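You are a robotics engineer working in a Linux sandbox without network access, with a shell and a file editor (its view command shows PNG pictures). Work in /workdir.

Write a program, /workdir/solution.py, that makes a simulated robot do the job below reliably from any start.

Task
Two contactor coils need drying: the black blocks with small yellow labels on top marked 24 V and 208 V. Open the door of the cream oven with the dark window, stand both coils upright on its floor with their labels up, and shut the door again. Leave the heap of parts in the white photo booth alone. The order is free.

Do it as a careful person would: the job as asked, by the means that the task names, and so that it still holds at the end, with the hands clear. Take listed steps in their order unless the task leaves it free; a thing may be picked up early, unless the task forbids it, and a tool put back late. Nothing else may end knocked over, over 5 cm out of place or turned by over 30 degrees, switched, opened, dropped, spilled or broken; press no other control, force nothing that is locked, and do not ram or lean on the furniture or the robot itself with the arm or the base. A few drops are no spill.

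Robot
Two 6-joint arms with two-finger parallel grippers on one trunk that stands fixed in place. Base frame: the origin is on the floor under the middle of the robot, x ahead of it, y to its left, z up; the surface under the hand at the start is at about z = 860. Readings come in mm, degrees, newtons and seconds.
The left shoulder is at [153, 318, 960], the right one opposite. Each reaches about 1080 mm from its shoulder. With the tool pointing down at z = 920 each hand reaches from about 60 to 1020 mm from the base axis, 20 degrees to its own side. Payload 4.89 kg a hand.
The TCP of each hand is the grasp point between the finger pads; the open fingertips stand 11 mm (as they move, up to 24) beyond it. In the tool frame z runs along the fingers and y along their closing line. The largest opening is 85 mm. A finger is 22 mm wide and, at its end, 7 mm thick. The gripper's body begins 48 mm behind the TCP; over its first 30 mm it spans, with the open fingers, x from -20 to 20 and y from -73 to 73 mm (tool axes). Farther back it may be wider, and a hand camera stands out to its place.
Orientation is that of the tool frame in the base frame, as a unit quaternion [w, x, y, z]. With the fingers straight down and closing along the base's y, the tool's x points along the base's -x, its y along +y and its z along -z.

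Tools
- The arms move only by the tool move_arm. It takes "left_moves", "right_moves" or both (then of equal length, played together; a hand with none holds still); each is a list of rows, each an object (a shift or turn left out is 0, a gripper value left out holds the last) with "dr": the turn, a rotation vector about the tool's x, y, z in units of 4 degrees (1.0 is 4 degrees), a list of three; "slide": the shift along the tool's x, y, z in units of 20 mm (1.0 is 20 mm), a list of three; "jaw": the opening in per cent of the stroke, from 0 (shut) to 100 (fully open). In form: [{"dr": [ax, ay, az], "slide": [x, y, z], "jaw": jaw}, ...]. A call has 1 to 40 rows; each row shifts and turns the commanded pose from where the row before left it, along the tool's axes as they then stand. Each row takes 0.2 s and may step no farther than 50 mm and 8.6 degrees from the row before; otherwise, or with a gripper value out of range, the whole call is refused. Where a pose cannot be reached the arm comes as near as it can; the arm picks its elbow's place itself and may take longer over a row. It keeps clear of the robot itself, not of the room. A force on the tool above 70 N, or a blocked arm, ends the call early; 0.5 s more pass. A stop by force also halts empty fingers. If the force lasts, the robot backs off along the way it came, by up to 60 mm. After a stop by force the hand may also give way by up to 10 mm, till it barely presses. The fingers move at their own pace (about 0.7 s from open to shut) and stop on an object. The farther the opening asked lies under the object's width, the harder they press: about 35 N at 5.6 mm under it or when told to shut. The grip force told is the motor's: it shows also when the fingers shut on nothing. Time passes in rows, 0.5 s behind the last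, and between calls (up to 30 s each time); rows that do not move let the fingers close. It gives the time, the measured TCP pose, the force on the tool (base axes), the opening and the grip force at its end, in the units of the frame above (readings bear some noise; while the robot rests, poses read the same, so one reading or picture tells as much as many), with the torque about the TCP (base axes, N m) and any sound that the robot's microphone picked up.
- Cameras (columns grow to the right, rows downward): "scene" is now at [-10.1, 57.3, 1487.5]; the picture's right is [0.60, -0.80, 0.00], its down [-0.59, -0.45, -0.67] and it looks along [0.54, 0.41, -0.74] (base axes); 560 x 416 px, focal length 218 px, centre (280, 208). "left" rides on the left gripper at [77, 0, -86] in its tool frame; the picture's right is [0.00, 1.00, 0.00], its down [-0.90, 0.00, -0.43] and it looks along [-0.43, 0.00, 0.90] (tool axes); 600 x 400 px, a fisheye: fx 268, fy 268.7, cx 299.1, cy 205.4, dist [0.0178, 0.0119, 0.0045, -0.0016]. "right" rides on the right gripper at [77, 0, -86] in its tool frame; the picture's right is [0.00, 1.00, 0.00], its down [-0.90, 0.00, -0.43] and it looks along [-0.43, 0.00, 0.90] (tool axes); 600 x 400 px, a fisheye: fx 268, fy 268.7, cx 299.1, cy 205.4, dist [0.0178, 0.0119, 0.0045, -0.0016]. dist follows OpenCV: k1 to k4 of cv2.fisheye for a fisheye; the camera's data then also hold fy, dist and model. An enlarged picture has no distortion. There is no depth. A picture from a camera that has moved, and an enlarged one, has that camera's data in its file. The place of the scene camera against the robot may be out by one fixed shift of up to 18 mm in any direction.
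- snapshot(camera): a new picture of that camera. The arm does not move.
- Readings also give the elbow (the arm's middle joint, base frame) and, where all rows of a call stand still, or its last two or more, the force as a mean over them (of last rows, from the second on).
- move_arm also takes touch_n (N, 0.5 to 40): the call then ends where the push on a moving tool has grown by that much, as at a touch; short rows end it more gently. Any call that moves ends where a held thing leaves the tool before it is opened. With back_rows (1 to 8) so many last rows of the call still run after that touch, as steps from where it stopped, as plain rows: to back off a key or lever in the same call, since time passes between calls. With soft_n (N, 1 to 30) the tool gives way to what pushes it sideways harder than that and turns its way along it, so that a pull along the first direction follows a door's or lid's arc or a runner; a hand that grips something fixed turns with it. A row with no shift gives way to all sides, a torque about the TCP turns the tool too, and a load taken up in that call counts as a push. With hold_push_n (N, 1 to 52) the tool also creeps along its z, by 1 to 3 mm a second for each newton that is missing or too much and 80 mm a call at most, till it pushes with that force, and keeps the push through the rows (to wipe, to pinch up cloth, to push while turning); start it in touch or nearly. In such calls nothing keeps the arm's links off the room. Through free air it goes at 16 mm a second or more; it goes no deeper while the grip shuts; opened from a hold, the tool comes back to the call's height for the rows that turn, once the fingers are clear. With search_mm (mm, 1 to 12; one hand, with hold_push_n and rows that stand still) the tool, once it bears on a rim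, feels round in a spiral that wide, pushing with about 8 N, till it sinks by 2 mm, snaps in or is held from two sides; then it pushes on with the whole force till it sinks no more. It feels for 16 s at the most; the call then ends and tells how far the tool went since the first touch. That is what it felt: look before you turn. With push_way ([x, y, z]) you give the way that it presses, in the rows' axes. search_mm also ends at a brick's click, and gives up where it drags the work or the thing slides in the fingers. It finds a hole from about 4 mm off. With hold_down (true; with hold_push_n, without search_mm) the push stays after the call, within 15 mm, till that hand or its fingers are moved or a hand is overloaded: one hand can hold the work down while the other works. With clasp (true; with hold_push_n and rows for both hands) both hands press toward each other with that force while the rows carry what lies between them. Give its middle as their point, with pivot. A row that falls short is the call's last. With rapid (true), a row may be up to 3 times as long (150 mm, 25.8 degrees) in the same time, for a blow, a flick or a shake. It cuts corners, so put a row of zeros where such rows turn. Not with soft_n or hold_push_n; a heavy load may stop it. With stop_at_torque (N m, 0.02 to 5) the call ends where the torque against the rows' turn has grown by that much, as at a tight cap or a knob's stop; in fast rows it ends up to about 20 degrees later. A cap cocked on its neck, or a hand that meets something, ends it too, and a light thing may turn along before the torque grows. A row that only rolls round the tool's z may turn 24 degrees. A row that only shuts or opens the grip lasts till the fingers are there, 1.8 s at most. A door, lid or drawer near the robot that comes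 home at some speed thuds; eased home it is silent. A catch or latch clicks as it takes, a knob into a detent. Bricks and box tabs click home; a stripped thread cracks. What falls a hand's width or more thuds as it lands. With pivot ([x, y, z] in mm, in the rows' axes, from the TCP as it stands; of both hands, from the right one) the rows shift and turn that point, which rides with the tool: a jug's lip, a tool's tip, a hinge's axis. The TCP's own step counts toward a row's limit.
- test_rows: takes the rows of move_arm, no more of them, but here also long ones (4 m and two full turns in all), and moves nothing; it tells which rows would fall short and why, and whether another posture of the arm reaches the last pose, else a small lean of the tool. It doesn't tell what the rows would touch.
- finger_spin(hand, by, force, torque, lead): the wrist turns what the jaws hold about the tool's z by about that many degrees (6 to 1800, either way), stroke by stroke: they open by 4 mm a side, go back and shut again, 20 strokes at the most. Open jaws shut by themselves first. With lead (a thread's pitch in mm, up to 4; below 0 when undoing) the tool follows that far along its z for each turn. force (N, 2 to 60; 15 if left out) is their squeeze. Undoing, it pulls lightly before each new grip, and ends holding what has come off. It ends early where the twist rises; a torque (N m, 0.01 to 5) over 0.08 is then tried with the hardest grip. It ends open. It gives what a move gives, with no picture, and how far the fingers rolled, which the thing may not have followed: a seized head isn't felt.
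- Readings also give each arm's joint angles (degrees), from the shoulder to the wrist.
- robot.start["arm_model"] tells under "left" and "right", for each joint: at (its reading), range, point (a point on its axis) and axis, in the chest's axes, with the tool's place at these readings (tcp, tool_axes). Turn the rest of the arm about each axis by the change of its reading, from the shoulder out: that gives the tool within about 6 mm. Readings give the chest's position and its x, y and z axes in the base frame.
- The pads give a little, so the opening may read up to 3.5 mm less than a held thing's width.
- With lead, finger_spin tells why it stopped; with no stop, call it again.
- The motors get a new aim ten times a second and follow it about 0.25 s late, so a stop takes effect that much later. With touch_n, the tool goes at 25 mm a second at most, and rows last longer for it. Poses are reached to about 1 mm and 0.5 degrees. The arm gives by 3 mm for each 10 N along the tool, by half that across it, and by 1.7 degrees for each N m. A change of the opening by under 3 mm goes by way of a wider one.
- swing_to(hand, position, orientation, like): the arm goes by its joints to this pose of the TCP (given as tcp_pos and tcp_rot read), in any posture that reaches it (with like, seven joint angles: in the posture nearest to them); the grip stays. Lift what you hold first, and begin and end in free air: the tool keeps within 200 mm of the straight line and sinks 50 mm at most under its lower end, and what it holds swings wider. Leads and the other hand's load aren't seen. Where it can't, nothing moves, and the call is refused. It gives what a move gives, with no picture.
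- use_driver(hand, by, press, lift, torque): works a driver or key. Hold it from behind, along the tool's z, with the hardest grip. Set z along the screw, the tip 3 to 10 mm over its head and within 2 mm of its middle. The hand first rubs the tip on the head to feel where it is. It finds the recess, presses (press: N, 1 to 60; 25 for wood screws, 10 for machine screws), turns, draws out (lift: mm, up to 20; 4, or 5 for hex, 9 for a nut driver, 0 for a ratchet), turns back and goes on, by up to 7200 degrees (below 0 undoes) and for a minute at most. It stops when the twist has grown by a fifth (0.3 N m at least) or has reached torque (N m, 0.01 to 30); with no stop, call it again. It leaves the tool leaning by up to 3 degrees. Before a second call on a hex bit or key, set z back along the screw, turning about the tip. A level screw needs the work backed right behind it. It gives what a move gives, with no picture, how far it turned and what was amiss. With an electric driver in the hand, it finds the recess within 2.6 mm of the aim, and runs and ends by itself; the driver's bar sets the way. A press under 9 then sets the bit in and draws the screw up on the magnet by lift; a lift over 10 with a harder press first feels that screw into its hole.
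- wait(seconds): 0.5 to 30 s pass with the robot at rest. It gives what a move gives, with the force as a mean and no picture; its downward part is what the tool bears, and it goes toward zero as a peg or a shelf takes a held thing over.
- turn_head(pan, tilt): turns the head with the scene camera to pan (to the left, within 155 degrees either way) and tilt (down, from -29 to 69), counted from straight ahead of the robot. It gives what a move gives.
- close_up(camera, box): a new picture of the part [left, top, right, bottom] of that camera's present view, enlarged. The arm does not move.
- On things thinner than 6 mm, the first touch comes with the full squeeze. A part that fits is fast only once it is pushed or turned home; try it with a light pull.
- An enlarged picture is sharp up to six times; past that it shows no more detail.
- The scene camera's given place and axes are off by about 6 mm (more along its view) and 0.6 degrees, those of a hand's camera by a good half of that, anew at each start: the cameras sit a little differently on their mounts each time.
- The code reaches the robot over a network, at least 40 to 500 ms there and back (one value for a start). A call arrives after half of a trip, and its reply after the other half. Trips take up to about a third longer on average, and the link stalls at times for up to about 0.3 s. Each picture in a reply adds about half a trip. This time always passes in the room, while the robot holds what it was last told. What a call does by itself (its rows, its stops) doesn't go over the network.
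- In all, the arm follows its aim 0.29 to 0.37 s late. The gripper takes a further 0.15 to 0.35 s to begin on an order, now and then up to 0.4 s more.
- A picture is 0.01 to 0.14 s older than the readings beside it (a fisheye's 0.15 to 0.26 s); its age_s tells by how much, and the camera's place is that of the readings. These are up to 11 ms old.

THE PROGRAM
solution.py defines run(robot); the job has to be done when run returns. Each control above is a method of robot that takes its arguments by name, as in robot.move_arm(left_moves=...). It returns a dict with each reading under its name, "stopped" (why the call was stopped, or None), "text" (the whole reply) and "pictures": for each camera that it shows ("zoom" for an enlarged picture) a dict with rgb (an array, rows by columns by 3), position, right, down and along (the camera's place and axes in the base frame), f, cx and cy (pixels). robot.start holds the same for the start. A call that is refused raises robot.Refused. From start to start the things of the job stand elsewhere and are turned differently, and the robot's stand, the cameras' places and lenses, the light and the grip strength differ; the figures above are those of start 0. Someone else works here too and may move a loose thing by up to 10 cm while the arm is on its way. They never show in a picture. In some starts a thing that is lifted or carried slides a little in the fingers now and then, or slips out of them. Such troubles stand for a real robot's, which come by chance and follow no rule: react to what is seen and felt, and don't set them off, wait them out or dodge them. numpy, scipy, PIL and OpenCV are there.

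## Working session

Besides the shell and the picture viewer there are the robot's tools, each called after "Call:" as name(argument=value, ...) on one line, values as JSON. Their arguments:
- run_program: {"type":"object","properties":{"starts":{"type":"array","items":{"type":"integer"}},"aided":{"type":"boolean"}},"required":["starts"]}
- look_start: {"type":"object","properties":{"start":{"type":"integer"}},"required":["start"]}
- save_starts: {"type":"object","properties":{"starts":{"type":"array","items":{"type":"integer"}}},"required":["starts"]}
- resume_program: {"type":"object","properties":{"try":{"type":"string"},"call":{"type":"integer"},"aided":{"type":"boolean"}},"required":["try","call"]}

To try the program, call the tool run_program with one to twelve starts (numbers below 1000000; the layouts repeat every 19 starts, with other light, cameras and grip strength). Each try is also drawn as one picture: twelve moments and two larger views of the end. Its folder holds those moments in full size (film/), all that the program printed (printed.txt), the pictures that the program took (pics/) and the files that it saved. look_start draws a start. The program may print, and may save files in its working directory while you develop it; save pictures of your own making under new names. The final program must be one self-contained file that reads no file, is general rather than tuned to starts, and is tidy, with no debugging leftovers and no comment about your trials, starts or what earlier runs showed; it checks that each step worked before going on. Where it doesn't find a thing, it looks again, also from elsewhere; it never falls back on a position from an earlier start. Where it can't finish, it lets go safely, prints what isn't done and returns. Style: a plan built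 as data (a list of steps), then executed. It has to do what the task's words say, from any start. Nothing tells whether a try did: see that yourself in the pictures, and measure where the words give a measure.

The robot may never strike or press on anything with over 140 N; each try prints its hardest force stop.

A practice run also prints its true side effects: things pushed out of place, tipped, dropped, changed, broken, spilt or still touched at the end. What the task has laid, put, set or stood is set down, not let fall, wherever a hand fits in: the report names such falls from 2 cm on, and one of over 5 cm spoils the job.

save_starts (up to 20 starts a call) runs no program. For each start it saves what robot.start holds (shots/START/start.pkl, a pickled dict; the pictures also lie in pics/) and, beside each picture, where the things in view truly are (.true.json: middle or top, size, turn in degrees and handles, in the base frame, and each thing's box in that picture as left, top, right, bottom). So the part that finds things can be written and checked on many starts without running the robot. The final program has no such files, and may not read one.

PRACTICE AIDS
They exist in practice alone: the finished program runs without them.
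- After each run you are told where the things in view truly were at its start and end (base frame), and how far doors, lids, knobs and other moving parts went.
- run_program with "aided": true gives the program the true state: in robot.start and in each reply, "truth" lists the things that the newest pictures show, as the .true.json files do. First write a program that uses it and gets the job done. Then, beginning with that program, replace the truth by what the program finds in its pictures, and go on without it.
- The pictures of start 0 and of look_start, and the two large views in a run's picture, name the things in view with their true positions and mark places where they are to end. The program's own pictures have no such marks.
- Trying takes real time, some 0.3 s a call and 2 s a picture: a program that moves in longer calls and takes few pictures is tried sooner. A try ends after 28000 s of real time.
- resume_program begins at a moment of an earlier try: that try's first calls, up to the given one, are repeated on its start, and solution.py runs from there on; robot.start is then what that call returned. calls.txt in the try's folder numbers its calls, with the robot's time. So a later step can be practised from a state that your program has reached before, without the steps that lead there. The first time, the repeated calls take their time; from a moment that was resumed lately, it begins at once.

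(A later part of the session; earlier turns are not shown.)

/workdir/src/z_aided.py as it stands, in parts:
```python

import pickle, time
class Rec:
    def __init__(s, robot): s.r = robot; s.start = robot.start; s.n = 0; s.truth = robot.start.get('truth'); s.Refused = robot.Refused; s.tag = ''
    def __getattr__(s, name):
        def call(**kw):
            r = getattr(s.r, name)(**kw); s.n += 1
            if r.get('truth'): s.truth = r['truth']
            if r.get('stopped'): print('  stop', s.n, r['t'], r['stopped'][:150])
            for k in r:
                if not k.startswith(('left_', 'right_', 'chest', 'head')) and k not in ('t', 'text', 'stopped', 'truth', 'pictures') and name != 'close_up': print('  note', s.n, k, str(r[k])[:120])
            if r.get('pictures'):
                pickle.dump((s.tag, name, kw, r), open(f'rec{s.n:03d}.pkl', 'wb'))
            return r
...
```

Call:
run_program(starts=[0], aided=true)

```text
start 0: the program ran to its end; ended at 148 s after 54 calls; force stops 0; side effects: none; picture: runs/004_start0/film.png
truly, at the start (base frame, mm): dryer door middle [730.0, 247.0, 988.0], turned to 0.0 degrees (shut 0.0, open 110.0); contactor coil middle [282.0, 274.0, 896.0], turned 99.0 degrees; coil dryer chamber top [840.0, 243.0, 900.0], turned -90.0 degrees; contactor coil middle [398.0, 184.0, 896.0], turned 75.0 degrees; lid middle [470.0, -20.0, 949.0], turned -90.0 degrees; screw jar middle [470.0, -20.0, 906.0], turned -90.0 degrees; rubber stamp middle [554.0, -40.0, 899.0], turned -80.0 degrees; ink pad middle [639.0, -30.0, 866.0], turned -90.0 degrees; dryer heat dial middle [731.0, 100.0, 986.0], turned to -50.0 degrees (shut -50.0, open 50.0); test card middle [310.0, -25.0, 860.0], turned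 0.0 degrees; kitchen scale middle [400.0, -200.0, 869.0], turned -90.0 degrees; printer power switch middle [707.0, -176.0, 945.0], turned to -25.0 degrees (shut -25.0, open 25.0); dryer heat switch middle [726.0, 100.0, 915.0], turned to -25.0 degrees (shut -25.0, open 25.0); print key middle [712.0, -240.0, 935.0], slid to -0.0 (shut 0.0, open 4.0); kitchen scale tare button middle [314.0, -255.0, 879.0], slid to -0.0 (shut 0.0, open 2.0); label roll middle [600.0, -300.0, 886.0], turned -90.0 degrees
truly, at the end (base frame, mm): dryer door middle [730.0, 247.0, 988.0], turned to -0.0 degrees (shut 0.0, open 110.0); contactor coil middle [791.0, 227.0, 936.0], turned 10.0 degrees; coil dryer chamber top [840.0, 243.0, 900.0], turned -90.0 degrees; contactor coil middle [789.0, 286.0, 936.0], turned 35.0 degrees; dryer heat dial middle [731.0, 100.0, 986.0], turned to -50.0 degrees (shut -50.0, open 50.0); dryer heat switch middle [726.0, 100.0, 915.0], turned to -25.0 degrees (shut -25.0, open 25.0); lid middle [470.0, -20.0, 949.0], turned -90.0 degrees; screw jar middle [470.0, -20.0, 906.0], turned -90.0 degrees; rubber stamp middle [554.0, -40.0, 899.0], turned -80.0 degrees; ink pad middle [639.0, -30.0, 866.0], turned -90.0 degrees; kitchen scale tare button middle [314.0, -255.0, 879.0], slid to -0.0 (shut 0.0, open 2.0); kitchen scale middle [400.0, -200.0, 869.0], turned -90.0 degrees; label roll middle [600.0, -300.0, 886.0], turned -90.0 degrees; printer power switch middle [707.0, -176.0, 945.0], turned to -25.0 degrees (shut -25.0, open 25.0); test card middle [310.0, -25.0, 860.0], turned 0.0 degrees; label printer plug middle [927.0, -40.0, 922.0], turned -90.0 degrees
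truly, parts that move: dryer door turns from 0 (shut) to 110 (open) degrees: 0 at the start, 0 to 105.8 on the way, -0 at the end; dryer heat dial turns from -50 (shut) to 50 (open) degrees: -50 at the start, -50 to -50 on the way, -50 at the end; printer power switch turns from -25 (shut) to 25 (open) degrees: -25 at the start, -25 to -25 on the way, -25 at the end; dryer heat switch turns from -25 (shut) to 25 (open) degrees: -25 at the start, -25 to -25 on the way, -25 at the end; print key slides from 0 (shut) to 4 (open) mm: -0 at the start, -0 to -0 on the way, -0 at the end; kitchen scale tare button slides from 0 (shut) to 2 (open) mm: -0 at the start, -0 to -0 on the way, -0 at the end; printer lid turns from 0 (shut) to 105 (open) degrees: -0 at the start, -0 to -0 on the way, -0 at the end
as far along as th
  note 30 left joints allow a turn about the tool's z of [200.0, -140.0]
  note 30 stopped in row 9 (left hand) the force on the tool changed by as much as was asked; the commanded pose now lies on the row's line, as far along as th
  note 31 left joints allow a turn about the tool's z of [200.0, -140.0]
  note 32 left joints allow a turn about the tool's z of [210.0, -140.0]
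  note 34 left joints allow a turn about the tool's z of [330.0, -10.0]
  see_coil [0. 0. 0.] aim err [ 0.5  1.7  0.1 -0.1 -0. ]
  note 36 left joints allow a turn about the tool's z of [320.0, -20.0]
  note 37 left joints allow a turn about the tool's z of [320.0, -20.0]
  note 38 left joints allow a turn about the tool's z of [320.0, -20.0]
  note 39 left joints allow a turn about the tool's z of [180.0, -160.0]
  held [ 0.2 -0.2 -0.7] tilt 0 w 21.0 aim err [-0.7  0.4  0.1  0.1  0.2]
insertion 5.2 [  56. -133.   86.] [10. 31.]
  note 41 left joints allow a turn about the tool's z of [180.0, -160.0]
  stop 42 109.3 stopped in row 6 (left hand): the force on the tool changed by as much as was asked; the commanded pose now lies on the row's line, as far along as th
  note 42 left joints allow a turn about the tool's z of [180.0, -160.0]
  note 42 stopped in row 6 (left hand) the force on the tool changed by as much as was asked; the commanded pose now lies on the row's line, as far along as th
  note 43 left joints allow a turn about the tool's z of [180.0, -160.0]
  note 44 left joints allow a turn about the tool's z of [180.0, -160.0]
  note 46 left joints allow a turn about the tool's z of [30.0, -310.0]
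  note 47 left joints allow a turn about the tool's z of [30.0, -310.0]
  note 48 left joints allow a turn about the tool's z of [30.0, -310.0]
  note 49 left joints allow a turn about the tool's z of [190.0, -150.0]
  stop 50 141.4 stopped in row 14 (left hand): the force on the tool changed by as much as was asked; the commanded pose now lies on the row's line, as far along as t
  note 50 left joints allow a turn about the tool's z of [200.0, -140.0]
  note 50 heard click
  note 50 stopped in row 14 (left hand) the force on the tool changed by as much as was asked; the commanded pose now lies on the row's line, as far along as th
  note 51 left joints allow a turn about the tool's z of [200.0, -140.0]
  note 52 left joints allow a turn about the tool's z of [200.0, -140.0]
  note 53 left joints allow a turn about the tool's z of [180.0, -160.0]
cpu 12.384829908
```

```bash
cd /workdir; grep -v 'joints allow' runs/004_start0/printed.txt | grep -v 'note.*stopped' | cut -c1-330 | head -20; ls runs/004_start0; du -sh runs/004_start0; df -h . | tail -1
```

```text
  note 4 taken 
  note 6 taken 
  note 8 taken 
  note 10 taken 
  note 13 taken 
  see_coil [0. 0. 0.] aim err [-0.7 -0.2 -0.6 -0.1 -0.3]
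  held [ 0.1  0.2 -0.8] tilt 0 w 20.8 aim err [ 0.1 -0.   0.2  0.   0.1]
insertion 8.8 [ 56. -76.  85.] [35. 31.]
  stop 30 76.8 stopped in row 9 (left hand): the force on the tool changed by as much as was asked; the commanded pose now lies on the row's line, as far along as th
  see_coil [0. 0. 0.] aim err [ 0.5  1.7  0.1 -0.1 -0. ]
  held [ 0.2 -0.2 -0.7] tilt 0 w 21.0 aim err [-0.7  0.4  0.1  0.1  0.2]
insertion 5.2 [  56. -133.   86.] [10. 31.]
  stop 42 109.3 stopped in row 6 (left hand): the force on the tool changed by as much as was asked; the commanded pose now lies on the row's line, as far along as th
  stop 50 141.4 stopped in row 14 (left hand): the force on the tool changed by as much as was asked; the commanded pose now lies on the row's line, as far along as t
  note 50 heard click
cpu 12.384829908
calls.txt
film
film.png
pics
printed.txt
rec004.pkl
rec006.pkl
rec008.pkl
rec010.pkl
rec011.pkl
rec013.pkl
rec014.pkl
rec023.pkl
rec028.pkl
rec033.pkl
rec035.pkl
rec040.pkl
rec045.pkl
rec054.pkl
solution.py
23M	runs/004_start0
/dev/vda        252G  1.5G   80G   2% /
```

View /workdir/runs/004_start0/film.png

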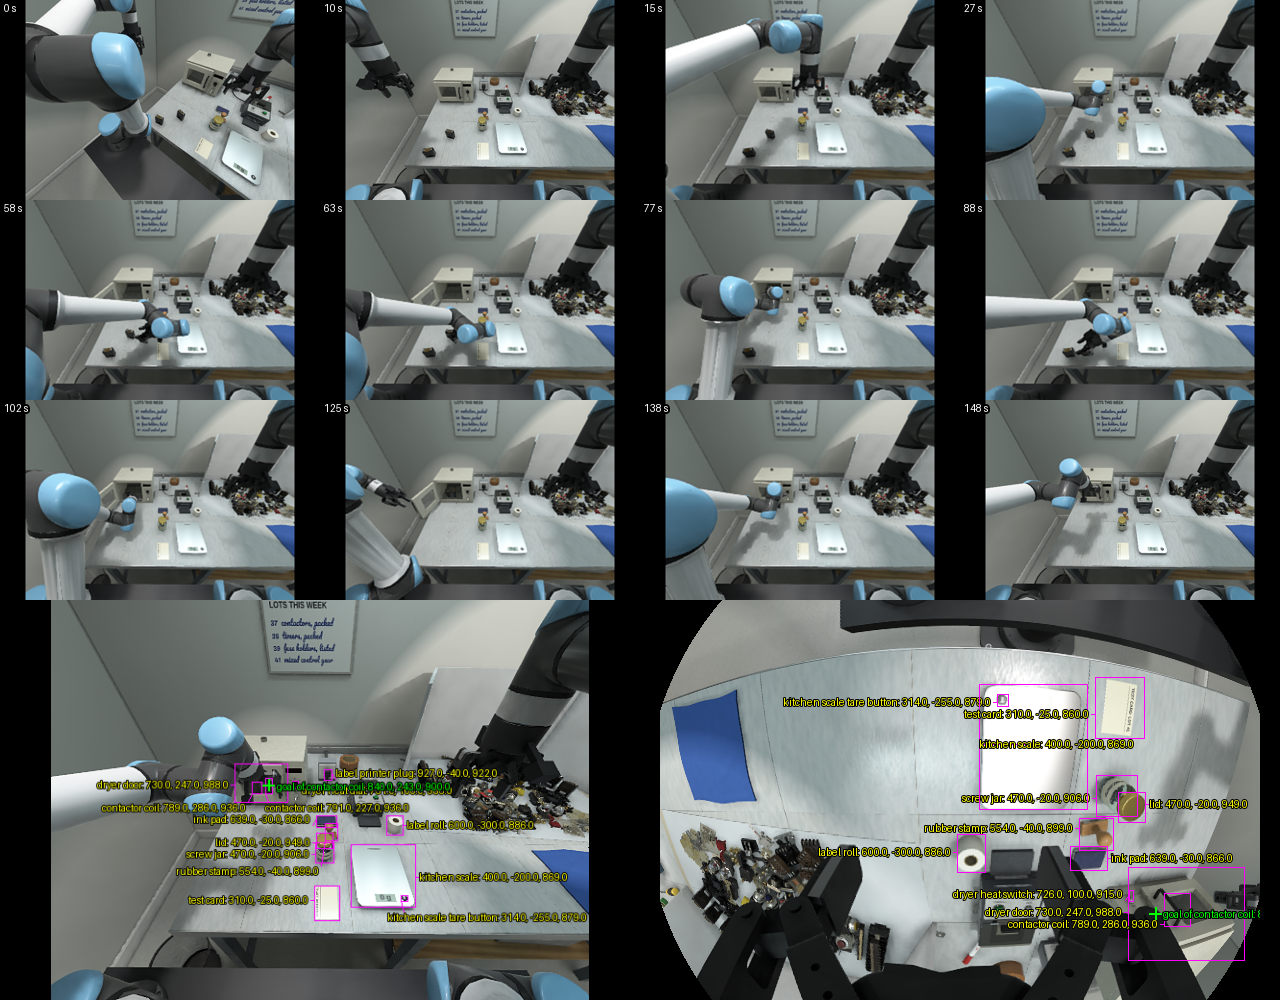

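```bash
cd /workdir; python3 - <<'E'
s=open('src/z_aided.py').read()
s=s.replace("import pickle, time\n","import pickle, time, builtins\ndef print(*a):\n    with open('log.txt', 'a') as f: builtins.print(*a, file=f)\n")
s=s.replace("if not k.startswith(('left_', 'right_', 'chest', 'head')) and k not in ('t', 'text', 'stopped', 'truth', 'pictures')","if not k.startswith(('left_', 'right_', 'chest', 'head', 'left joints', 'right joints', 'stopped')) and k not in ('t', 'text', 'taken', 'truth', 'pictures')")
s=s.replace("r['stopped'][:150]","r['stopped'][:90]")
open('src/z_aided.py','w').write(s)
E
cat src/a_geom.py src/b_plan.py src/c_hand.py src/e_job.py src/z_aided.py > solution.py
```

```text
(no output)
```

Call:
run_program(starts=[1,2,3,4,5,6,7,9,10,12], aided=true)

```text
start 1: the program crashed; ended at 83 s after 33 calls; force stops 0; side effects: none; picture: runs/005_start1/film.png
truly, at the start (base frame, mm): dryer door middle [730.0, 247.0, 988.0], turned to 0.0 degrees (shut 0.0, open 110.0); contactor coil middle [542.0, 78.0, 896.0], turned -137.0 degrees; contactor coil middle [324.0, 208.0, 896.0], turned -130.0 degrees; lid middle [470.0, -20.0, 949.0], turned -90.0 degrees; screw jar middle [470.0, -20.0, 906.0], turned -90.0 degrees; dryer heat dial middle [731.0, 100.0, 986.0], turned to -50.0 degrees (shut -50.0, open 50.0); rubber stamp middle [633.0, -40.0, 899.0], turned -80.0 degrees; test card middle [310.0, -25.0, 860.0], turned 0.0 degrees; dryer heat switch middle [726.0, 100.0, 915.0], turned to -25.0 degrees (shut -25.0, open 25.0); kitchen scale middle [400.0, -200.0, 869.0], turned -90.0 degrees; printer power switch middle [707.0, -176.0, 945.0], turned to -25.0 degrees (shut -25.0, open 25.0); ink pad middle [718.0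, -30.0, 866.0], turned -90.0 degrees; print key middle [712.0, -240.0, 935.0], slid to -0.0 (shut 0.0, open 4.0); kitchen scale tare button middle [314.0, -255.0, 879.0], slid to -0.0 (shut 0.0, open 2.0); label roll middle [600.0, -300.0, 886.0], turned -90.0 degrees
truly, at the end (base frame, mm): dryer door middle [622.0, 387.0, 988.0], turned to 106.0 degrees (shut 0.0, open 110.0); contactor coil middle [618.0, 228.0, 896.0], turned -135.0 degrees; coil dryer chamber top [840.0, 243.0, 900.0], turned -90.0 degrees; contactor coil middle [324.0, 208.0, 896.0], turned -130.0 degrees; dryer heat dial middle [731.0, 100.0, 986.0], turned to -50.0 degrees (shut -50.0, open 50.0); dryer heat switch middle [726.0, 100.0, 915.0], turned to -25.0 degrees (shut -25.0, open 25.0); rubber stamp middle [633.0, -40.0, 899.0], turned -80.0 degrees; lid middle [470.0, -20.0, 949.0], turned -90.0 degrees; screw jar middle [470.0, -20.0, 906.0], turned -90.0 degrees; ink pad middle [718.0, -30.0, 866.0], turned -90.0 degrees; kitchen scale tare button middle [314.0, -255.0, 879.0], slid to -0.0 (shut 0.0, open 2.0); kitchen scale middle [400.0, -200.0, 869.0], turned -90.0 degrees; label printer plug middle [927.0, -40.0, 922.0], turned -90.0 degrees; label printer cord middle [869.0, -78.0, 871.0]; label roll middle [600.0, -300.0, 886.0], turned -90.0 degrees; printer power switch middle [707.0, -176.0, 945.0], turned to -25.0 degrees (shut -25.0, open 25.0)
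truly, parts that move: dryer door turns from 0 (shut) to 110 (open) degrees: 0 at the start, 0 to 106 on the way, 106 at the end; dryer heat dial turns from -50 (shut) to 50 (open) degrees: -50 at the start, -50 to -50 on the way, -50 at the end; dryer heat switch turns from -25 (shut) to 25 (open) degrees: -25 at the start, -25 to -25 on the way, -25 at the end; printer power switch turns from -25 (shut) to 25 (open) degrees: -25 at the start, -25 to -25 on the way, -25 at the end; print key slides from 0 (shut) to 4 (open) mm: -0 at the start, -0 to -0 on the way, -0 at the end; kitchen scale tare button slides from 0 (shut) to 2 (open) mm: -0 at the start, -0 to -0 on the way, -0 at the end; printer lid turns from 0 (shut) to 105 (open) degrees: -0 at the start, -0 to -0 on the way, -0 at the end
Traceback (most recent call last):
  File "solution.py", line 763, in run
    try: job.stow(slot); break
         ~~~~~~~~^^^^^^
  File "solution.py", line 692, in stow
    self.pick(coil, grasp)
    ~~~~~~~~~^^^^^^^^^^^^^
  File "solution.py", line 620, in pick
    self.travel(grasp.approach, opening=grasp.opening)
    ~~~~~~~~~~~^^^^^^^^^^^^^^^^^^^^^^^^^^^^^^^^^^^^^^^
  File "solution.py", line 477, in travel
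    self.move(route[1:], opening=opening)
    ~~~~~~~~~^^^^^^^^^^^^^^^^^^^^^^^^^^^^
  File "solution.py", line 464, in move
    stopped = self.hand.follow(poses, **options)
  File "solution.py", line 408, in follow
    stopped = self.send(rows, **options)
  File "solution.py", line 380, in send
    self.reply = self.robot.move_arm(**{self.name + "_moves": rows}, **options)
                 ~~~~~~~~~~~~~~~~~~~^^^^^^^^^^^^^^^^^^^^^^^^^^^^^^^^^^^^^^^^^^^
  File "solution.py", line 712, in call
    r = getattr(s.r, name)(**kw); s.n += 1
Refused: row 7 steps farther than a row can; nothing moved

start 2: the program ran to its end; ended at 145 s after 54 calls; force stops 0; side effects: stamp was pushed out of place; screw jar was pushed out of place; picture: runs/005_start2/film.png
truly, at the start (base frame, mm): dryer door middle [880.0, 297.0, 988.0], turned to 0.0 degrees (shut 0.0, open 110.0); contactor coil middle [510.0, 346.0, 896.0], turned -40.0 degrees; coil dryer chamber top [990.0, 293.0, 900.0], turned -90.0 degrees; contactor coil middle [613.0, 112.0, 896.0], turned -119.0 degrees; lid middle [620.0, 30.0, 949.0], turned -90.0 degrees; screw jar middle [620.0, 30.0, 906.0], turned -90.0 degrees; test card middle [460.0, 25.0, 860.0], turned 0.0 degrees; kitchen scale middle [550.0, -150.0, 869.0], turned -90.0 degrees; kitchen scale tare button middle [464.0, -205.0, 879.0], slid to -0.0 (shut 0.0, open 2.0); rubber stamp middle [693.0, 10.0, 899.0], turned -80.0 degrees; ink pad middle [778.0, 20.0, 866.0], turned -90.0 degrees
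truly, at the end (base frame, mm): dryer door middle [880.0, 297.0, 988.0], turned to -0.0 degrees (shut 0.0, open 110.0); contactor coil middle [940.0, 268.0, 936.0], turned 5.0 degrees; coil dryer chamber top [990.0, 293.0, 900.0], turned -90.0 degrees; contactor coil middle [940.0, 337.0, 936.0], turned -150.0 degrees; dryer heat dial middle [881.0, 150.0, 986.0], turned to -50.0 degrees (shut -50.0, open 50.0); lid middle [674.0, 54.0, 949.0], turned -119.0 degrees; dryer heat switch middle [876.0, 150.0, 915.0], turned to -25.0 degrees (shut -25.0, open 25.0); screw jar middle [674.0, 54.0, 906.0], turned -119.0 degrees; rubber stamp middle [711.0, 9.0, 899.0], turned -113.0 degrees; ink pad middle [778.0, 20.0, 866.0], turned -90.0 degrees; kitchen scale tare button middle [464.0, -205.0, 879.0], slid to -0.0 (shut 0.0, open 2.0); printer power switch middle [857.0, -126.0, 945.0], turned to -25.0 degrees (shut -25.0, open 25.0); test card middle [460.0, 25.0, 860.0], turned 0.0 degrees; kitchen scale middle [550.0, -150.0, 869.0], turned -90.0 degrees; label printer plug middle [1077.0, 10.0, 922.0], turned -90.0 degrees
truly, parts that move: dryer door turns from 0 (shut) to 110 (open) degrees: 0 at the start, 0 to 106.2 on the way, -0 at the end; kitchen scale tare button slides from 0 (shut) to 2 (open) mm: -0 at the start, -0 to -0 on the way, -0 at the end; dryer heat dial turns from -50 (shut) to 50 (open) degrees: -50 at the start, -50 to -50 on the way, -50 at the end; dryer heat switch turns from -25 (shut) to 25 (open) degrees: -25 at the start, -25 to -25 on the way, -25 at the end; printer power switch turns from -25 (shut) to 25 (open) degrees: -25 at the start, -25 to -25 on the way, -25 at the end; print key slides from 0 (shut) to 4 (open) mm: -0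 at the start, -0 to -0 on the way, -0 at the end; printer lid turns from 0 (shut) to 105 (open) degrees: -0 at the start, -0 to -0 on the way, -0 at the end

start 3: the program ran to its end; ended at 203 s after 66 calls; force stops 0; side effects: none; picture: runs/005_start3/film.png
truly, at the start (base frame, mm): dryer door middle [780.0, 297.0, 988.0], turned to 0.0 degrees (shut 0.0, open 110.0); contactor coil middle [602.0, -63.0, 896.0], turned 98.0 degrees; coil dryer chamber top [890.0, 293.0, 900.0], turned -90.0 degrees; contactor coil middle [468.0, 316.0, 896.0], turned -29.0 degrees; lid middle [520.0, 30.0, 949.0], turned -90.0 degrees; screw jar middle [520.0, 30.0, 906.0], turned -90.0 degrees; test card middle [360.0, 25.0, 860.0], turned 0.0 degrees; kitchen scale middle [450.0, -150.0, 869.0], turned -90.0 degrees; kitchen scale tare button middle [364.0, -205.0, 879.0], slid to -0.0 (shut 0.0, open 2.0); rubber stamp middle [682.0, 10.0, 899.0], turned -80.0 degrees
truly, at the end (base frame, mm): dryer door middle [780.0, 297.0, 988.0], turned to 0.0 degrees (shut 0.0, open 110.0); contactor coil middle [841.0, 276.0, 936.0], turned 10.0 degrees; coil dryer chamber top [890.0, 293.0, 900.0], turned -90.0 degrees; contactor coil middle [840.0, 337.0, 936.0], turned -150.0 degrees; dryer heat dial middle [781.0, 150.0, 986.0], turned to -50.0 degrees (shut -50.0, open 50.0); dryer heat switch middle [776.0, 150.0, 915.0], turned to -25.0 degrees (shut -25.0, open 25.0); lid middle [520.0, 30.0, 949.0], turned -90.0 degrees; screw jar middle [520.0, 30.0, 906.0], turned -90.0 degrees; rubber stamp middle [682.0, 10.0, 899.0], turned -80.0 degrees; ink pad middle [767.0, 20.0, 866.0], turned -90.0 degrees; kitchen scale tare button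 middle [364.0, -205.0, 879.0], slid to -0.0 (shut 0.0, open 2.0); kitchen scale middle [450.0, -150.0, 869.0], turned -90.0 degrees; printer power switch middle [757.0, -126.0, 945.0], turned to -25.0 degrees (shut -25.0, open 25.0); test card middle [360.0, 25.0, 860.0], turned 0.0 degrees; label printer plug middle [977.0, 10.0, 922.0], turned -90.0 degrees
truly, parts that move: dryer door turns from 0 (shut) to 110 (open) degrees: 0 at the start, 0 to 105.8 on the way, 0 at the end; kitchen scale tare button slides from 0 (shut) to 2 (open) mm: -0 at the start, -0 to -0 on the way, -0 at the end; dryer heat dial turns from -50 (shut) to 50 (open) degrees: -50 at the start, -50 to -50 on the way, -50 at the end; dryer heat switch turns from -25 (shut) to 25 (open) degrees: -25 at the start, -25 to -25 on the way, -25 at the end; print key slides from 0 (shut) to 4 (open) mm: -0 at the start, -0 to -0 on the way, -0 at the end; printer lid turns from 0 (shut) to 105 (open) degrees: -0 at the start, -0 to -0 on the way, -0 at the end; printer power switch turns from -25 (shut) to 25 (open) degrees: -25 at the start, -25 to -25 on the way, -25 at the end

start 4: the program ran to its end; ended at 160 s after 65 calls; force stops 0; side effects: none; picture: runs/005_start4/film.png
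truly, at the start (base frame, mm): dryer door middle [729.0, 248.0, 988.0], turned to 0.0 degrees (shut 0.0, open 110.0); contactor coil middle [316.0, 163.0, 896.0], turned -19.0 degrees; coil dryer chamber top [840.0, 243.0, 900.0], turned -90.0 degrees; contactor coil middle [253.0, 226.0, 896.0], turned -91.0 degrees; lid middle [470.0, -20.0, 949.0], turned -90.0 degrees; screw jar middle [470.0, -20.0, 906.0], turned -90.0 degrees; rubber stamp middle [600.0, -75.0, 899.0], turned -80.0 degrees; dryer heat dial middle [731.0, 100.0, 986.0], turned to -50.0 degrees (shut -50.0, open 50.0); test card middle [310.0, -25.0, 860.0], turned 0.0 degrees; kitchen scale middle [400.0, -200.0, 869.0], turned -90.0 degrees; printer power switch middle [707.0, -176.0, 945.0], turned to -25.0 degrees (shut -25.0, open 25.0); ink pad middle [685.0, -65.0, 866.0], turned -90.0 degrees; dryer heat switch middle [726.0, 100.0, 915.0], turned to -25.0 degrees (shut -25.0, open 25.0); print key middle [712.0, -240.0, 935.0], slid to -0.0 (shut 0.0, open 4.0); kitchen scale tare button middle [314.0, -255.0, 879.0], slid to -0.0 (shut 0.0, open 2.0); label roll middle [600.0, -300.0, 886.0], turned -90.0 degrees
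truly, at the end (base frame, mm): dryer door middle [729.0, 248.0, 988.0], turned to -0.0 degrees (shut 0.0, open 110.0); contactor coil middle [793.0, 286.0, 936.0], turned 30.0 degrees; coil dryer chamber top [840.0, 243.0, 900.0], turned -90.0 degrees; contactor coil middle [790.0, 226.0, 936.0], turned -170.0 degrees; dryer heat dial middle [731.0, 100.0, 986.0], turned to -50.0 degrees (shut -50.0, open 50.0); dryer heat switch middle [726.0, 100.0, 915.0], turned to -25.0 degrees (shut -25.0, open 25.0); lid middle [470.0, -20.0, 949.0], turned -90.0 degrees; screw jar middle [470.0, -20.0, 906.0], turned -90.0 degrees; rubber stamp middle [600.0, -75.0, 899.0], turned -80.0 degrees; ink pad middle [685.0, -65.0, 866.0], turned -90.0 degrees; kitchen scale tare button middle [314.0, -255.0, 879.0], slid to -0.0 (shut 0.0, open 2.0); kitchen scale middle [400.0, -200.0, 869.0], turned -90.0 degrees; label roll middle [600.0, -300.0, 886.0], turned -90.0 degrees; printer power switch middle [707.0, -176.0, 945.0], turned to -25.0 degrees (shut -25.0, open 25.0); test card middle [310.0, -25.0, 860.0], turned 0.0 degrees; label printer plug middle [927.0, -40.0, 922.0], turned -90.0 degrees
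truly, parts that move: dryer door turns from 0 (shut) to 110 (open) degrees: 0 at the start, 0 to 105.9 on the way, -0 at the end; dryer heat dial turns from -50 (shut) to 50 (open) degrees: -50 at the start, -50 to -50 on the way, -50 at the end; printer power switch turns from -25 (shut) to 25 (open) degrees: -25 at the start, -25 to -25 on the way, -25 at the end; dryer heat switch turns from -25 (shut) to 25 (open) degrees: -25 at the start, -25 to -25 on the way, -25 at the end; print key slides from 0 (shut) to 4 (open) mm: -0 at the start, -0 to -0 on the way, -0 at the end; kitchen scale tare button slides from 0 (shut) to 2 (open) mm: -0 at the start, -0 to -0 on the way, -0 at the end; printer lid turns from 0 (shut) to 105 (open) degrees: -0 at the start, -0 to -0 on the way, -0 at the end

start 5: the program ran to its end; ended at 143 s after 55 calls; force stops 0; side effects: none; picture: runs/005_start5/film.png
truly, at the start (base frame, mm): dryer door middle [880.0, 297.0, 988.0], turned to 0.0 degrees (shut 0.0, open 110.0); contactor coil middle [588.0, 344.0, 896.0], turned 14.0 degrees; coil dryer chamber top [990.0, 293.0, 900.0], turned -90.0 degrees; contactor coil middle [477.0, 330.0, 896.0], turned 85.0 degrees; lid middle [620.0, 30.0, 949.0], turned -90.0 degrees; test card middle [460.0, 25.0, 860.0], turned 0.0 degrees; screw jar middle [620.0, 30.0, 906.0], turned -90.0 degrees; kitchen scale tare button middle [464.0, -205.0, 879.0], slid to -0.0 (shut 0.0, open 2.0); kitchen scale middle [550.0, -150.0, 869.0], turned -90.0 degrees
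truly, at the end (base frame, mm): dryer door middle [880.0, 297.0, 988.0], turned to -0.0 degrees (shut 0.0, open 110.0); contactor coil middle [940.0, 277.0, 936.0], turned 10.0 degrees; coil dryer chamber top [990.0, 293.0, 900.0], turned -90.0 degrees; contactor coil middle [941.0, 336.0, 936.0], turned -150.0 degrees; dryer heat dial middle [881.0, 150.0, 986.0], turned to -50.0 degrees (shut -50.0, open 50.0); dryer heat switch middle [876.0, 150.0, 915.0], turned to -25.0 degrees (shut -25.0, open 25.0); lid middle [620.0, 30.0, 949.0], turned -90.0 degrees; screw jar middle [620.0, 30.0, 906.0], turned -90.0 degrees; rubber stamp middle [807.0, 10.0, 899.0], turned -80.0 degrees; ink pad middle [892.0, 20.0, 866.0], turned -90.0 degrees; kitchen scale tare button middle [464.0, -205.0, 879.0], slid to -0.0 (shut 0.0, open 2.0); printer power switch middle [857.0, -126.0, 945.0], turned to -25.0 degrees (shut -25.0, open 25.0); test card middle [460.0, 25.0, 860.0], turned 0.0 degrees; kitchen scale middle [550.0, -150.0, 869.0], turned -90.0 degrees; label printer plug middle [1077.0, 10.0, 922.0], turned -90.0 degrees
truly, parts that move: dryer door turns from 0 (shut) to 110 (open) degrees: 0 at the start, 0 to 105.9 on the way, -0 at the end; kitchen scale tare button slides from 0 (shut) to 2 (open) mm: -0 at the start, -0 to -0 on the way, -0 at the end; dryer heat dial turns from -50 (shut) to 50 (open) degrees: -50 at the start, -50 to -50 on the way, -50 at the end; dryer heat switch turns from -25 (shut) to 25 (open) degrees: -25 at the start, -25 to -25 on the way, -25 at the end; print key slides from 0 (shut) to 4 (open) mm: -0 at the start, -0 to -0 on the way, -0 at the end; printer lid turns from 0 (shut) to 105 (open) degrees: -0 at the start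, -0 to -0 on the way, -0 at the end; printer power switch turns from -25 (shut) to 25 (open) degrees: -25 at the start, -25 to -25 on the way, -25 at the end

start 6: the program crashed; ended at 13 s after 6 calls; force stops 0; side effects: none; picture: runs/005_start6/film.png
truly, at the start (base frame, mm): dryer door middle [979.0, 298.0, 988.0], turned to 0.0 degrees (shut 0.0, open 110.0); contactor coil middle [745.0, 193.0, 896.0], turned -76.0 degrees; coil dryer chamber top [1090.0, 293.0, 900.0], turned -90.0 degrees; contactor coil middle [659.0, 406.0, 896.0], turned 78.0 degrees; test card middle [560.0, 25.0, 860.0], turned 0.0 degrees; lid middle [720.0, 30.0, 949.0], turned -90.0 degrees; screw jar middle [720.0, 30.0, 906.0], turned -90.0 degrees; kitchen scale tare button middle [564.0, -205.0, 879.0], slid to -0.0 (shut 0.0, open 2.0); kitchen scale middle [650.0, -150.0, 869.0], turned -90.0 degrees
truly, at the end (base frame, mm): dryer door middle [979.0, 298.0, 988.0], turned to 0.0 degrees (shut 0.0, open 110.0); contactor coil middle [745.0, 193.0, 896.0], turned -76.0 degrees; coil dryer chamber top [1090.0, 293.0, 900.0], turned -90.0 degrees; contactor coil middle [659.0, 406.0, 896.0], turned 78.0 degrees; lid middle [720.0, 30.0, 949.0], turned -90.0 degrees; screw jar middle [720.0, 30.0, 906.0], turned -90.0 degrees; dryer heat dial middle [981.0, 150.0, 986.0], turned to -50.0 degrees (shut -50.0, open 50.0); kitchen scale tare button middle [564.0, -205.0, 879.0], slid to -0.0 (shut 0.0, open 2.0); test card middle [560.0, 25.0, 860.0], turned 0.0 degrees; dryer heat switch middle [976.0, 150.0, 915.0], turned to -25.0 degrees (shut -25.0, open 25.0)
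truly, parts that move: dryer door turns from 0 (shut) to 110 (open) degrees: 0 at the start, 0 to 0 on the way, 0 at the end; kitchen scale tare button slides from 0 (shut) to 2 (open) mm: -0 at the start, -0 to -0 on the way, -0 at the end; dryer heat switch turns from -25 (shut) to 25 (open) degrees: -25 at the start, -25 to -25 on the way, -25 at the end; dryer heat dial turns from -50 (shut) to 50 (open) degrees: -50 at the start, -50 to -50 on the way, -50 at the end
Traceback (most recent call last):
  File "solution.py", line 760, in run
    job.raise_hands(); job.find_oven(); job.open_door()
                       ~~~~~~~~~~~~~^^
  File "solution.py", line 738, in find_oven
    s.travel(hand_pose(s.oven.point([x, y, z]), a, p)); s.snap('survey')
    ~~~~~~~~^^^^^^^^^^^^^^^^^^^^^^^^^^^^^^^^^^^^^^^^^^
  File "solution.py", line 476, in travel
    raise Trouble("no free way for the hand")
<run_path>.Trouble: no free way for the hand

start 7: the program ran to its end; ended at 132 s after 54 calls; force stops 0; side effects: none; picture: runs/005_start7/film.png
truly, at the start (base frame, mm): dryer door middle [829.0, -252.0, 988.0], turned to 0.0 degrees (shut 0.0, open 110.0); contactor coil middle [720.0, -438.0, 896.0], turned 156.0 degrees; coil dryer chamber top [940.0, -257.0, 900.0], turned -90.0 degrees; contactor coil middle [552.0, -183.0, 896.0], turned 78.0 degrees; lid middle [570.0, -520.0, 949.0], turned -90.0 degrees; screw jar middle [570.0, -520.0, 906.0], turned -90.0 degrees; rubber stamp middle [666.0, -540.0, 899.0], turned -80.0 degrees; test card middle [410.0, -525.0, 860.0], turned 0.0 degrees; dryer heat dial middle [831.0, -400.0, 986.0], turned to -50.0 degrees (shut -50.0, open 50.0); kitchen scale middle [500.0, -700.0,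 869.0], turned -90.0 degrees; ink pad middle [751.0, -530.0, 866.0], turned -90.0 degrees; dryer heat switch middle [826.0, -400.0, 915.0], turned to -25.0 degrees (shut -25.0, open 25.0); printer power switch middle [807.0, -676.0, 945.0], turned to -25.0 degrees (shut -25.0, open 25.0); kitchen scale tare button middle [414.0, -755.0, 879.0], slid to -0.0 (shut 0.0, open 2.0); print key middle [812.0, -740.0, 935.0], slid to -0.0 (shut 0.0, open 4.0); label roll middle [700.0, -800.0, 886.0], turned -90.0 degrees
truly, at the end (base frame, mm): dryer door middle [829.0, -252.0, 988.0], turned to 0.0 degrees (shut 0.0, open 110.0); contactor coil middle [890.0, -214.0, 936.0], turned -160.0 degrees; coil dryer chamber top [940.0, -257.0, 900.0], turned -90.0 degrees; contactor coil middle [890.0, -282.0, 936.0], turned 5.0 degrees; dryer heat dial middle [831.0, -400.0, 986.0], turned to -50.0 degrees (shut -50.0, open 50.0); dryer heat switch middle [826.0, -400.0, 915.0], turned to -25.0 degrees (shut -25.0, open 25.0); lid middle [570.0, -520.0, 949.0], turned -90.0 degrees; screw jar middle [570.0, -520.0, 906.0], turned -90.0 degrees; rubber stamp middle [666.0, -540.0, 899.0], turned -80.0 degrees; ink pad middle [751.0, -530.0, 866.0], turned -90.0 degrees; printer power switch middle [807.0, -676.0, 945.0], turned to -25.0 degrees (shut -25.0, open 25.0); test card middle [410.0, -525.0, 860.0], turned 0.0 degrees; label printer plug middle [1027.0, -540.0, 922.0], turned -90.0 degrees
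truly, parts that move: dryer door turns from 0 (shut) to 110 (open) degrees: 0 at the start, 0 to 105.7 on the way, 0 at the end; dryer heat dial turns from -50 (shut) to 50 (open) degrees: -50 at the start, -50 to -50 on the way, -50 at the end; dryer heat switch turns from -25 (shut) to 25 (open) degrees: -25 at the start, -25 to -25 on the way, -25 at the end; printer power switch turns from -25 (shut) to 25 (open) degrees: -25 at the start, -25 to -25 on the way, -25 at the end; kitchen scale tare button slides from 0 (shut) to 2 (open) mm: -0 at the start, -0 to -0 on the way, -0 at the end; print key slides from 0 (shut) to 4 (open) mm: -0 at the start, -0 to -0 on the way, -0 at the end; printer lid turns from 0 (shut) to 105 (open) degrees: -0 at the start, -0 to -0 on the way, -0 at the end

start 9: the program crashed; ended at 72 s after 24 calls; force stops 0; side effects: none; picture: runs/005_start9/film.png
truly, at the start (base frame, mm): dryer door middle [729.0, 248.0, 988.0], turned to 0.0 degrees (shut 0.0, open 110.0); contactor coil middle [256.0, 264.0, 896.0], turned -12.0 degrees; coil dryer chamber top [840.0, 243.0, 900.0], turned -90.0 degrees; contactor coil middle [459.0, 201.0, 896.0], turned -48.0 degrees; lid middle [470.0, -20.0, 949.0], turned -90.0 degrees; screw jar middle [470.0, -20.0, 906.0], turned -90.0 degrees; rubber stamp middle [600.0, 34.0, 899.0], turned -80.0 degrees; dryer heat dial middle [731.0, 100.0, 986.0], turned to -50.0 degrees (shut -50.0, open 50.0); test card middle [310.0, -25.0, 860.0], turned 0.0 degrees; dryer heat switch middle [726.0, 100.0, 915.0], turned to -25.0 degrees (shut -25.0, open 25.0); ink pad middle [685.0, 44.0, 866.0], turned -90.0 degrees; kitchen scale middle [400.0, -200.0, 869.0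], turned -90.0 degrees; printer power switch middle [707.0, -176.0, 945.0], turned to -25.0 degrees (shut -25.0, open 25.0); kitchen scale tare button middle [314.0, -255.0, 879.0], slid to -0.0 (shut 0.0, open 2.0); print key middle [712.0, -240.0, 935.0], slid to -0.0 (shut 0.0, open 4.0); label roll middle [600.0, -300.0, 886.0], turned -90.0 degrees
truly, at the end (base frame, mm): dryer door middle [622.0, 388.0, 988.0], turned to 106.3 degrees (shut 0.0, open 110.0); contactor coil middle [256.0, 264.0, 896.0], turned -12.0 degrees; coil dryer chamber top [840.0, 243.0, 900.0], turned -90.0 degrees; contactor coil middle [459.0, 201.0, 896.0], turned -48.0 degrees; lid middle [470.0, -20.0, 949.0], turned -90.0 degrees; screw jar middle [470.0, -20.0, 906.0], turned -90.0 degrees; dryer heat dial middle [731.0, 100.0, 986.0], turned to -50.0 degrees (shut -50.0, open 50.0); rubber stamp middle [607.0, 32.0, 899.0], turned -77.0 degrees; kitchen scale tare button middle [314.0, -255.0, 879.0], slid to -0.0 (shut 0.0, open 2.0); dryer heat switch middle [726.0, 100.0, 915.0], turned to -25.0 degrees (shut -25.0, open 25.0); kitchen scale middle [400.0, -200.0, 869.0], turned -90.0 degrees; test card middle [310.0, -25.0, 860.0], turned 0.0 degrees; ink pad middle [685.0, 44.0, 866.0], turned -90.0 degrees; label roll middle [600.0, -300.0, 886.0], turned -90.0 degrees
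truly, parts that move: dryer door turns from 0 (shut) to 110 (open) degrees: 0 at the start, 0 to 106.3 on the way, 106.3 at the end; dryer heat dial turns from -50 (shut) to 50 (open) degrees: -50 at the start, -50 to -50 on the way, -50 at the end; dryer heat switch turns from -25 (shut) to 25 (open) degrees: -25 at the start, -25 to -25 on the way, -25 at the end; printer power switch turns from -25 (shut) to 25 (open) degrees: -25 at the start, -25 to -25 on the way, -25 at the end; kitchen scale tare button slides from 0 (shut) to 2 (open) mm: -0 at the start, -0 to -0 on the way, -0 at the end; print key slides from 0 (shut) to 4 (open) mm: -0 at the start, -0 to -0 on the way, -0 at the end; printer lid turns from 0 (shut) to 105 (open) degrees: -0 at the start, -0 to -0 on the way, -0 at the end
Traceback (most recent call last):
  File "solution.py", line 763, in run
    try: job.stow(slot); break
         ~~~~~~~~^^^^^^
  File "solution.py", line 692, in stow
    self.pick(coil, grasp)
    ~~~~~~~~~^^^^^^^^^^^^^
  File "solution.py", line 620, in pick
    self.travel(grasp.approach, opening=grasp.opening)
    ~~~~~~~~~~~^^^^^^^^^^^^^^^^^^^^^^^^^^^^^^^^^^^^^^^
  File "solution.py", line 477, in travel
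    self.move(route[1:], opening=opening)
    ~~~~~~~~~^^^^^^^^^^^^^^^^^^^^^^^^^^^^
  File "solution.py", line 469, in move
    raise Trouble("the arm fell short of its aim")
<run_path>.Trouble: the arm fell short of its aim

During handling of the above exception, another exception occurred:

Traceback (most recent call last):
  File "solution.py", line 765, in run
    print('TROUBLE', e); job.resurvey()
                         ~~~~~~~~~~~~^^
  File "solution.py", line 742, in resurvey
    s.travel(hand_pose(s.oven.point([-280, -220, 330]), 0, 95), opening=85); s.snap('survey')
    ~~~~~~~~^^^^^^^^^^^^^^^^^^^^^^^^^^^^^^^^^^^^^^^^^^^^^^^^^^^^^^^^^^^^^^^
  File "solution.py", line 477, in travel
    self.move(route[1:], opening=opening)
    ~~~~~~~~~^^^^^^^^^^^^^^^^^^^^^^^^^^^^
  File "solution.py", line 469, in move
    raise Trouble("the arm fell short of its aim")
<run_path>.Trouble: the arm fell short of its aim

start 10: the program ran to its end; ended at 168 s after 76 calls; force stops 0; side effects: none; picture: runs/005_start10/film.png
truly, at the start (base frame, mm): dryer door middle [829.0, -253.0, 988.0], turned to 0.0 degrees (shut 0.0, open 110.0); contactor coil middle [461.0, -252.0, 896.0], turned 29.0 degrees; coil dryer chamber top [940.0, -257.0, 900.0], turned -90.0 degrees; contactor coil middle [465.0, -446.0, 896.0], turned -28.0 degrees; lid middle [570.0, -520.0, 949.0], turned -90.0 degrees; screw jar middle [570.0, -520.0, 906.0], turned -90.0 degrees; test card middle [410.0, -525.0, 860.0], turned 0.0 degrees; kitchen scale middle [500.0, -700.0, 869.0], turned -90.0 degrees; rubber stamp middle [700.0, -586.0, 899.0], turned -80.0 degrees; kitchen scale tare button middle [414.0, -755.0, 879.0], slid to -0.0 (shut 0.0, open 2.0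); dryer heat dial middle [831.0, -400.0, 986.0], turned to -50.0 degrees (shut -50.0, open 50.0); ink pad middle [785.0, -576.0, 866.0], turned -90.0 degrees; printer power switch middle [807.0, -676.0, 945.0], turned to -25.0 degrees (shut -25.0, open 25.0); dryer heat switch middle [825.0, -400.0, 915.0], turned to -25.0 degrees (shut -25.0, open 25.0); label roll middle [700.0, -800.0, 886.0], turned -90.0 degrees; print key middle [812.0, -740.0, 935.0], slid to -0.0 (shut 0.0, open 4.0)
truly, at the end (base frame, mm): dryer door middle [829.0, -253.0, 988.0], turned to -0.0 degrees (shut 0.0, open 110.0); contactor coil middle [895.0, -291.0, 936.0], turned -4.0 degrees; coil dryer chamber top [940.0, -257.0, 900.0], turned -90.0 degrees; contactor coil middle [889.0, -212.0, 936.0], turned 20.0 degrees; dryer heat dial middle [831.0, -400.0, 986.0], turned to -50.0 degrees (shut -50.0, open 50.0); dryer heat switch middle [825.0, -400.0, 915.0], turned to -25.0 degrees (shut -25.0, open 25.0); lid middle [570.0, -520.0, 949.0], turned -90.0 degrees; screw jar middle [570.0, -520.0, 906.0], turned -90.0 degrees; rubber stamp middle [700.0, -586.0, 899.0], turned -80.0 degrees; ink pad middle [785.0, -576.0, 866.0], turned -90.0 degrees; printer power switch middle [807.0, -676.0, 945.0], turned to -25.0 degrees (shut -25.0, open 25.0); test card middle [410.0, -525.0, 860.0], turned 0.0 degrees; label printer plug middle [1027.0, -540.0, 922.0], turned -90.0 degrees
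truly, parts that move: dryer door turns from 0 (shut) to 110 (open) degrees: 0 at the start, 0 to 106.3 on the way, -0 at the end; kitchen scale tare button slides from 0 (shut) to 2 (open) mm: -0 at the start, -0 to -0 on the way, -0 at the end; dryer heat dial turns from -50 (shut) to 50 (open) degrees: -50 at the start, -50 to -50 on the way, -50 at the end; printer power switch turns from -25 (shut) to 25 (open) degrees: -25 at the start, -25 to -25 on the way, -25 at the end; dryer heat switch turns from -25 (shut) to 25 (open) degrees: -25 at the start, -25 to -25 on the way, -25 at the end; print key slides from 0 (shut) to 4 (open) mm: -0 at the start, -0 to -0 on the way, -0 at the end; printer lid turns from 0 (shut) to 105 (open) degrees: -0 at the start, -0 to -0 on the way, -0 at the end

start 12: the program ran to its end; ended at 148 s after 62 calls; force stops 0; side effects: none; picture: runs/005_start12/film.png
truly, at the start (base frame, mm): dryer door middle [730.0, 347.0, 988.0], turned to 0.0 degrees (shut 0.0, open 110.0); contactor coil middle [383.0, 159.0, 896.0], turned 89.0 degrees; coil dryer chamber top [840.0, 343.0, 900.0], turned -90.0 degrees; contactor coil middle [374.0, 324.0, 896.0], turned 94.0 degrees; lid middle [470.0, 80.0, 949.0], turned -90.0 degrees; screw jar middle [470.0, 80.0, 906.0], turned -90.0 degrees; kitchen scale middle [400.0, -100.0, 869.0], turned -90.0 degrees; test card middle [310.0, 75.0, 860.0], turned 0.0 degrees; kitchen scale tare button middle [314.0, -155.0, 879.0], slid to -0.0 (shut 0.0, open 2.0); rubber stamp middle [600.0, 219.0, 899.0], turned -80.0 degrees; printer power switch middle [707.0, -76.0, 945.0], turned to -25.0 degrees (shut -25.0, open 25.0); dryer heat dial middle [731.0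, 200.0, 986.0], turned to -50.0 degrees (shut -50.0, open 50.0)
truly, at the end (base frame, mm): dryer door middle [730.0, 347.0, 988.0], turned to -0.0 degrees (shut 0.0, open 110.0); contactor coil middle [790.0, 325.0, 936.0], turned -170.0 degrees; coil dryer chamber top [840.0, 343.0, 900.0], turned -90.0 degrees; contactor coil middle [791.0, 385.0, 936.0], turned -155.0 degrees; dryer heat dial middle [731.0, 200.0, 986.0], turned to -50.0 degrees (shut -50.0, open 50.0); rubber stamp middle [600.0, 219.0, 899.0], turned -80.0 degrees; dryer heat switch middle [726.0, 200.0, 915.0], turned to -25.0 degrees (shut -25.0, open 25.0); ink pad middle [685.0, 229.0, 866.0], turned -90.0 degrees; lid middle [470.0, 80.0, 949.0], turned -90.0 degrees; screw jar middle [470.0, 80.0, 906.0], turned -90.0 degrees; kitchen scale tare button middle [314.0, -155.0, 879.0], slid to -0.0 (shut 0.0, open 2.0); printer power switch middle [707.0, -76.0, 945.0], turned to -25.0 degrees (shut -25.0, open 25.0); test card middle [310.0, 75.0, 860.0], turned 0.0 degrees; kitchen scale middle [400.0, -100.0, 869.0], turned -90.0 degrees; label roll middle [600.0, -200.0, 886.0], turned -90.0 degrees; label printer plug middle [927.0, 60.0, 922.0], turned -90.0 degrees
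truly, parts that move: dryer door turns from 0 (shut) to 110 (open) degrees: 0 at the start, 0 to 106.2 on the way, -0 at the end; kitchen scale tare button slides from 0 (shut) to 2 (open) mm: -0 at the start, -0 to -0 on the way, -0 at the end; printer power switch turns from -25 (shut) to 25 (open) degrees: -25 at the start, -25 to -25 on the way, -25 at the end; dryer heat dial turns from -50 (shut) to 50 (open) degrees: -50 at the start, -50 to -50 on the way, -50 at the end; dryer heat switch turns from -25 (shut) to 25 (open) degrees: -25 at the start, -25 to -25 on the way, -25 at the end; print key slides from 0 (shut) to 4 (open) mm: -0 at the start, -0 to -0 on the way, -0 at the end; printer lid turns from 0 (shut) to 105 (open) degrees: -0 at the start, -0 to -0 on the way, -0 at the end
```

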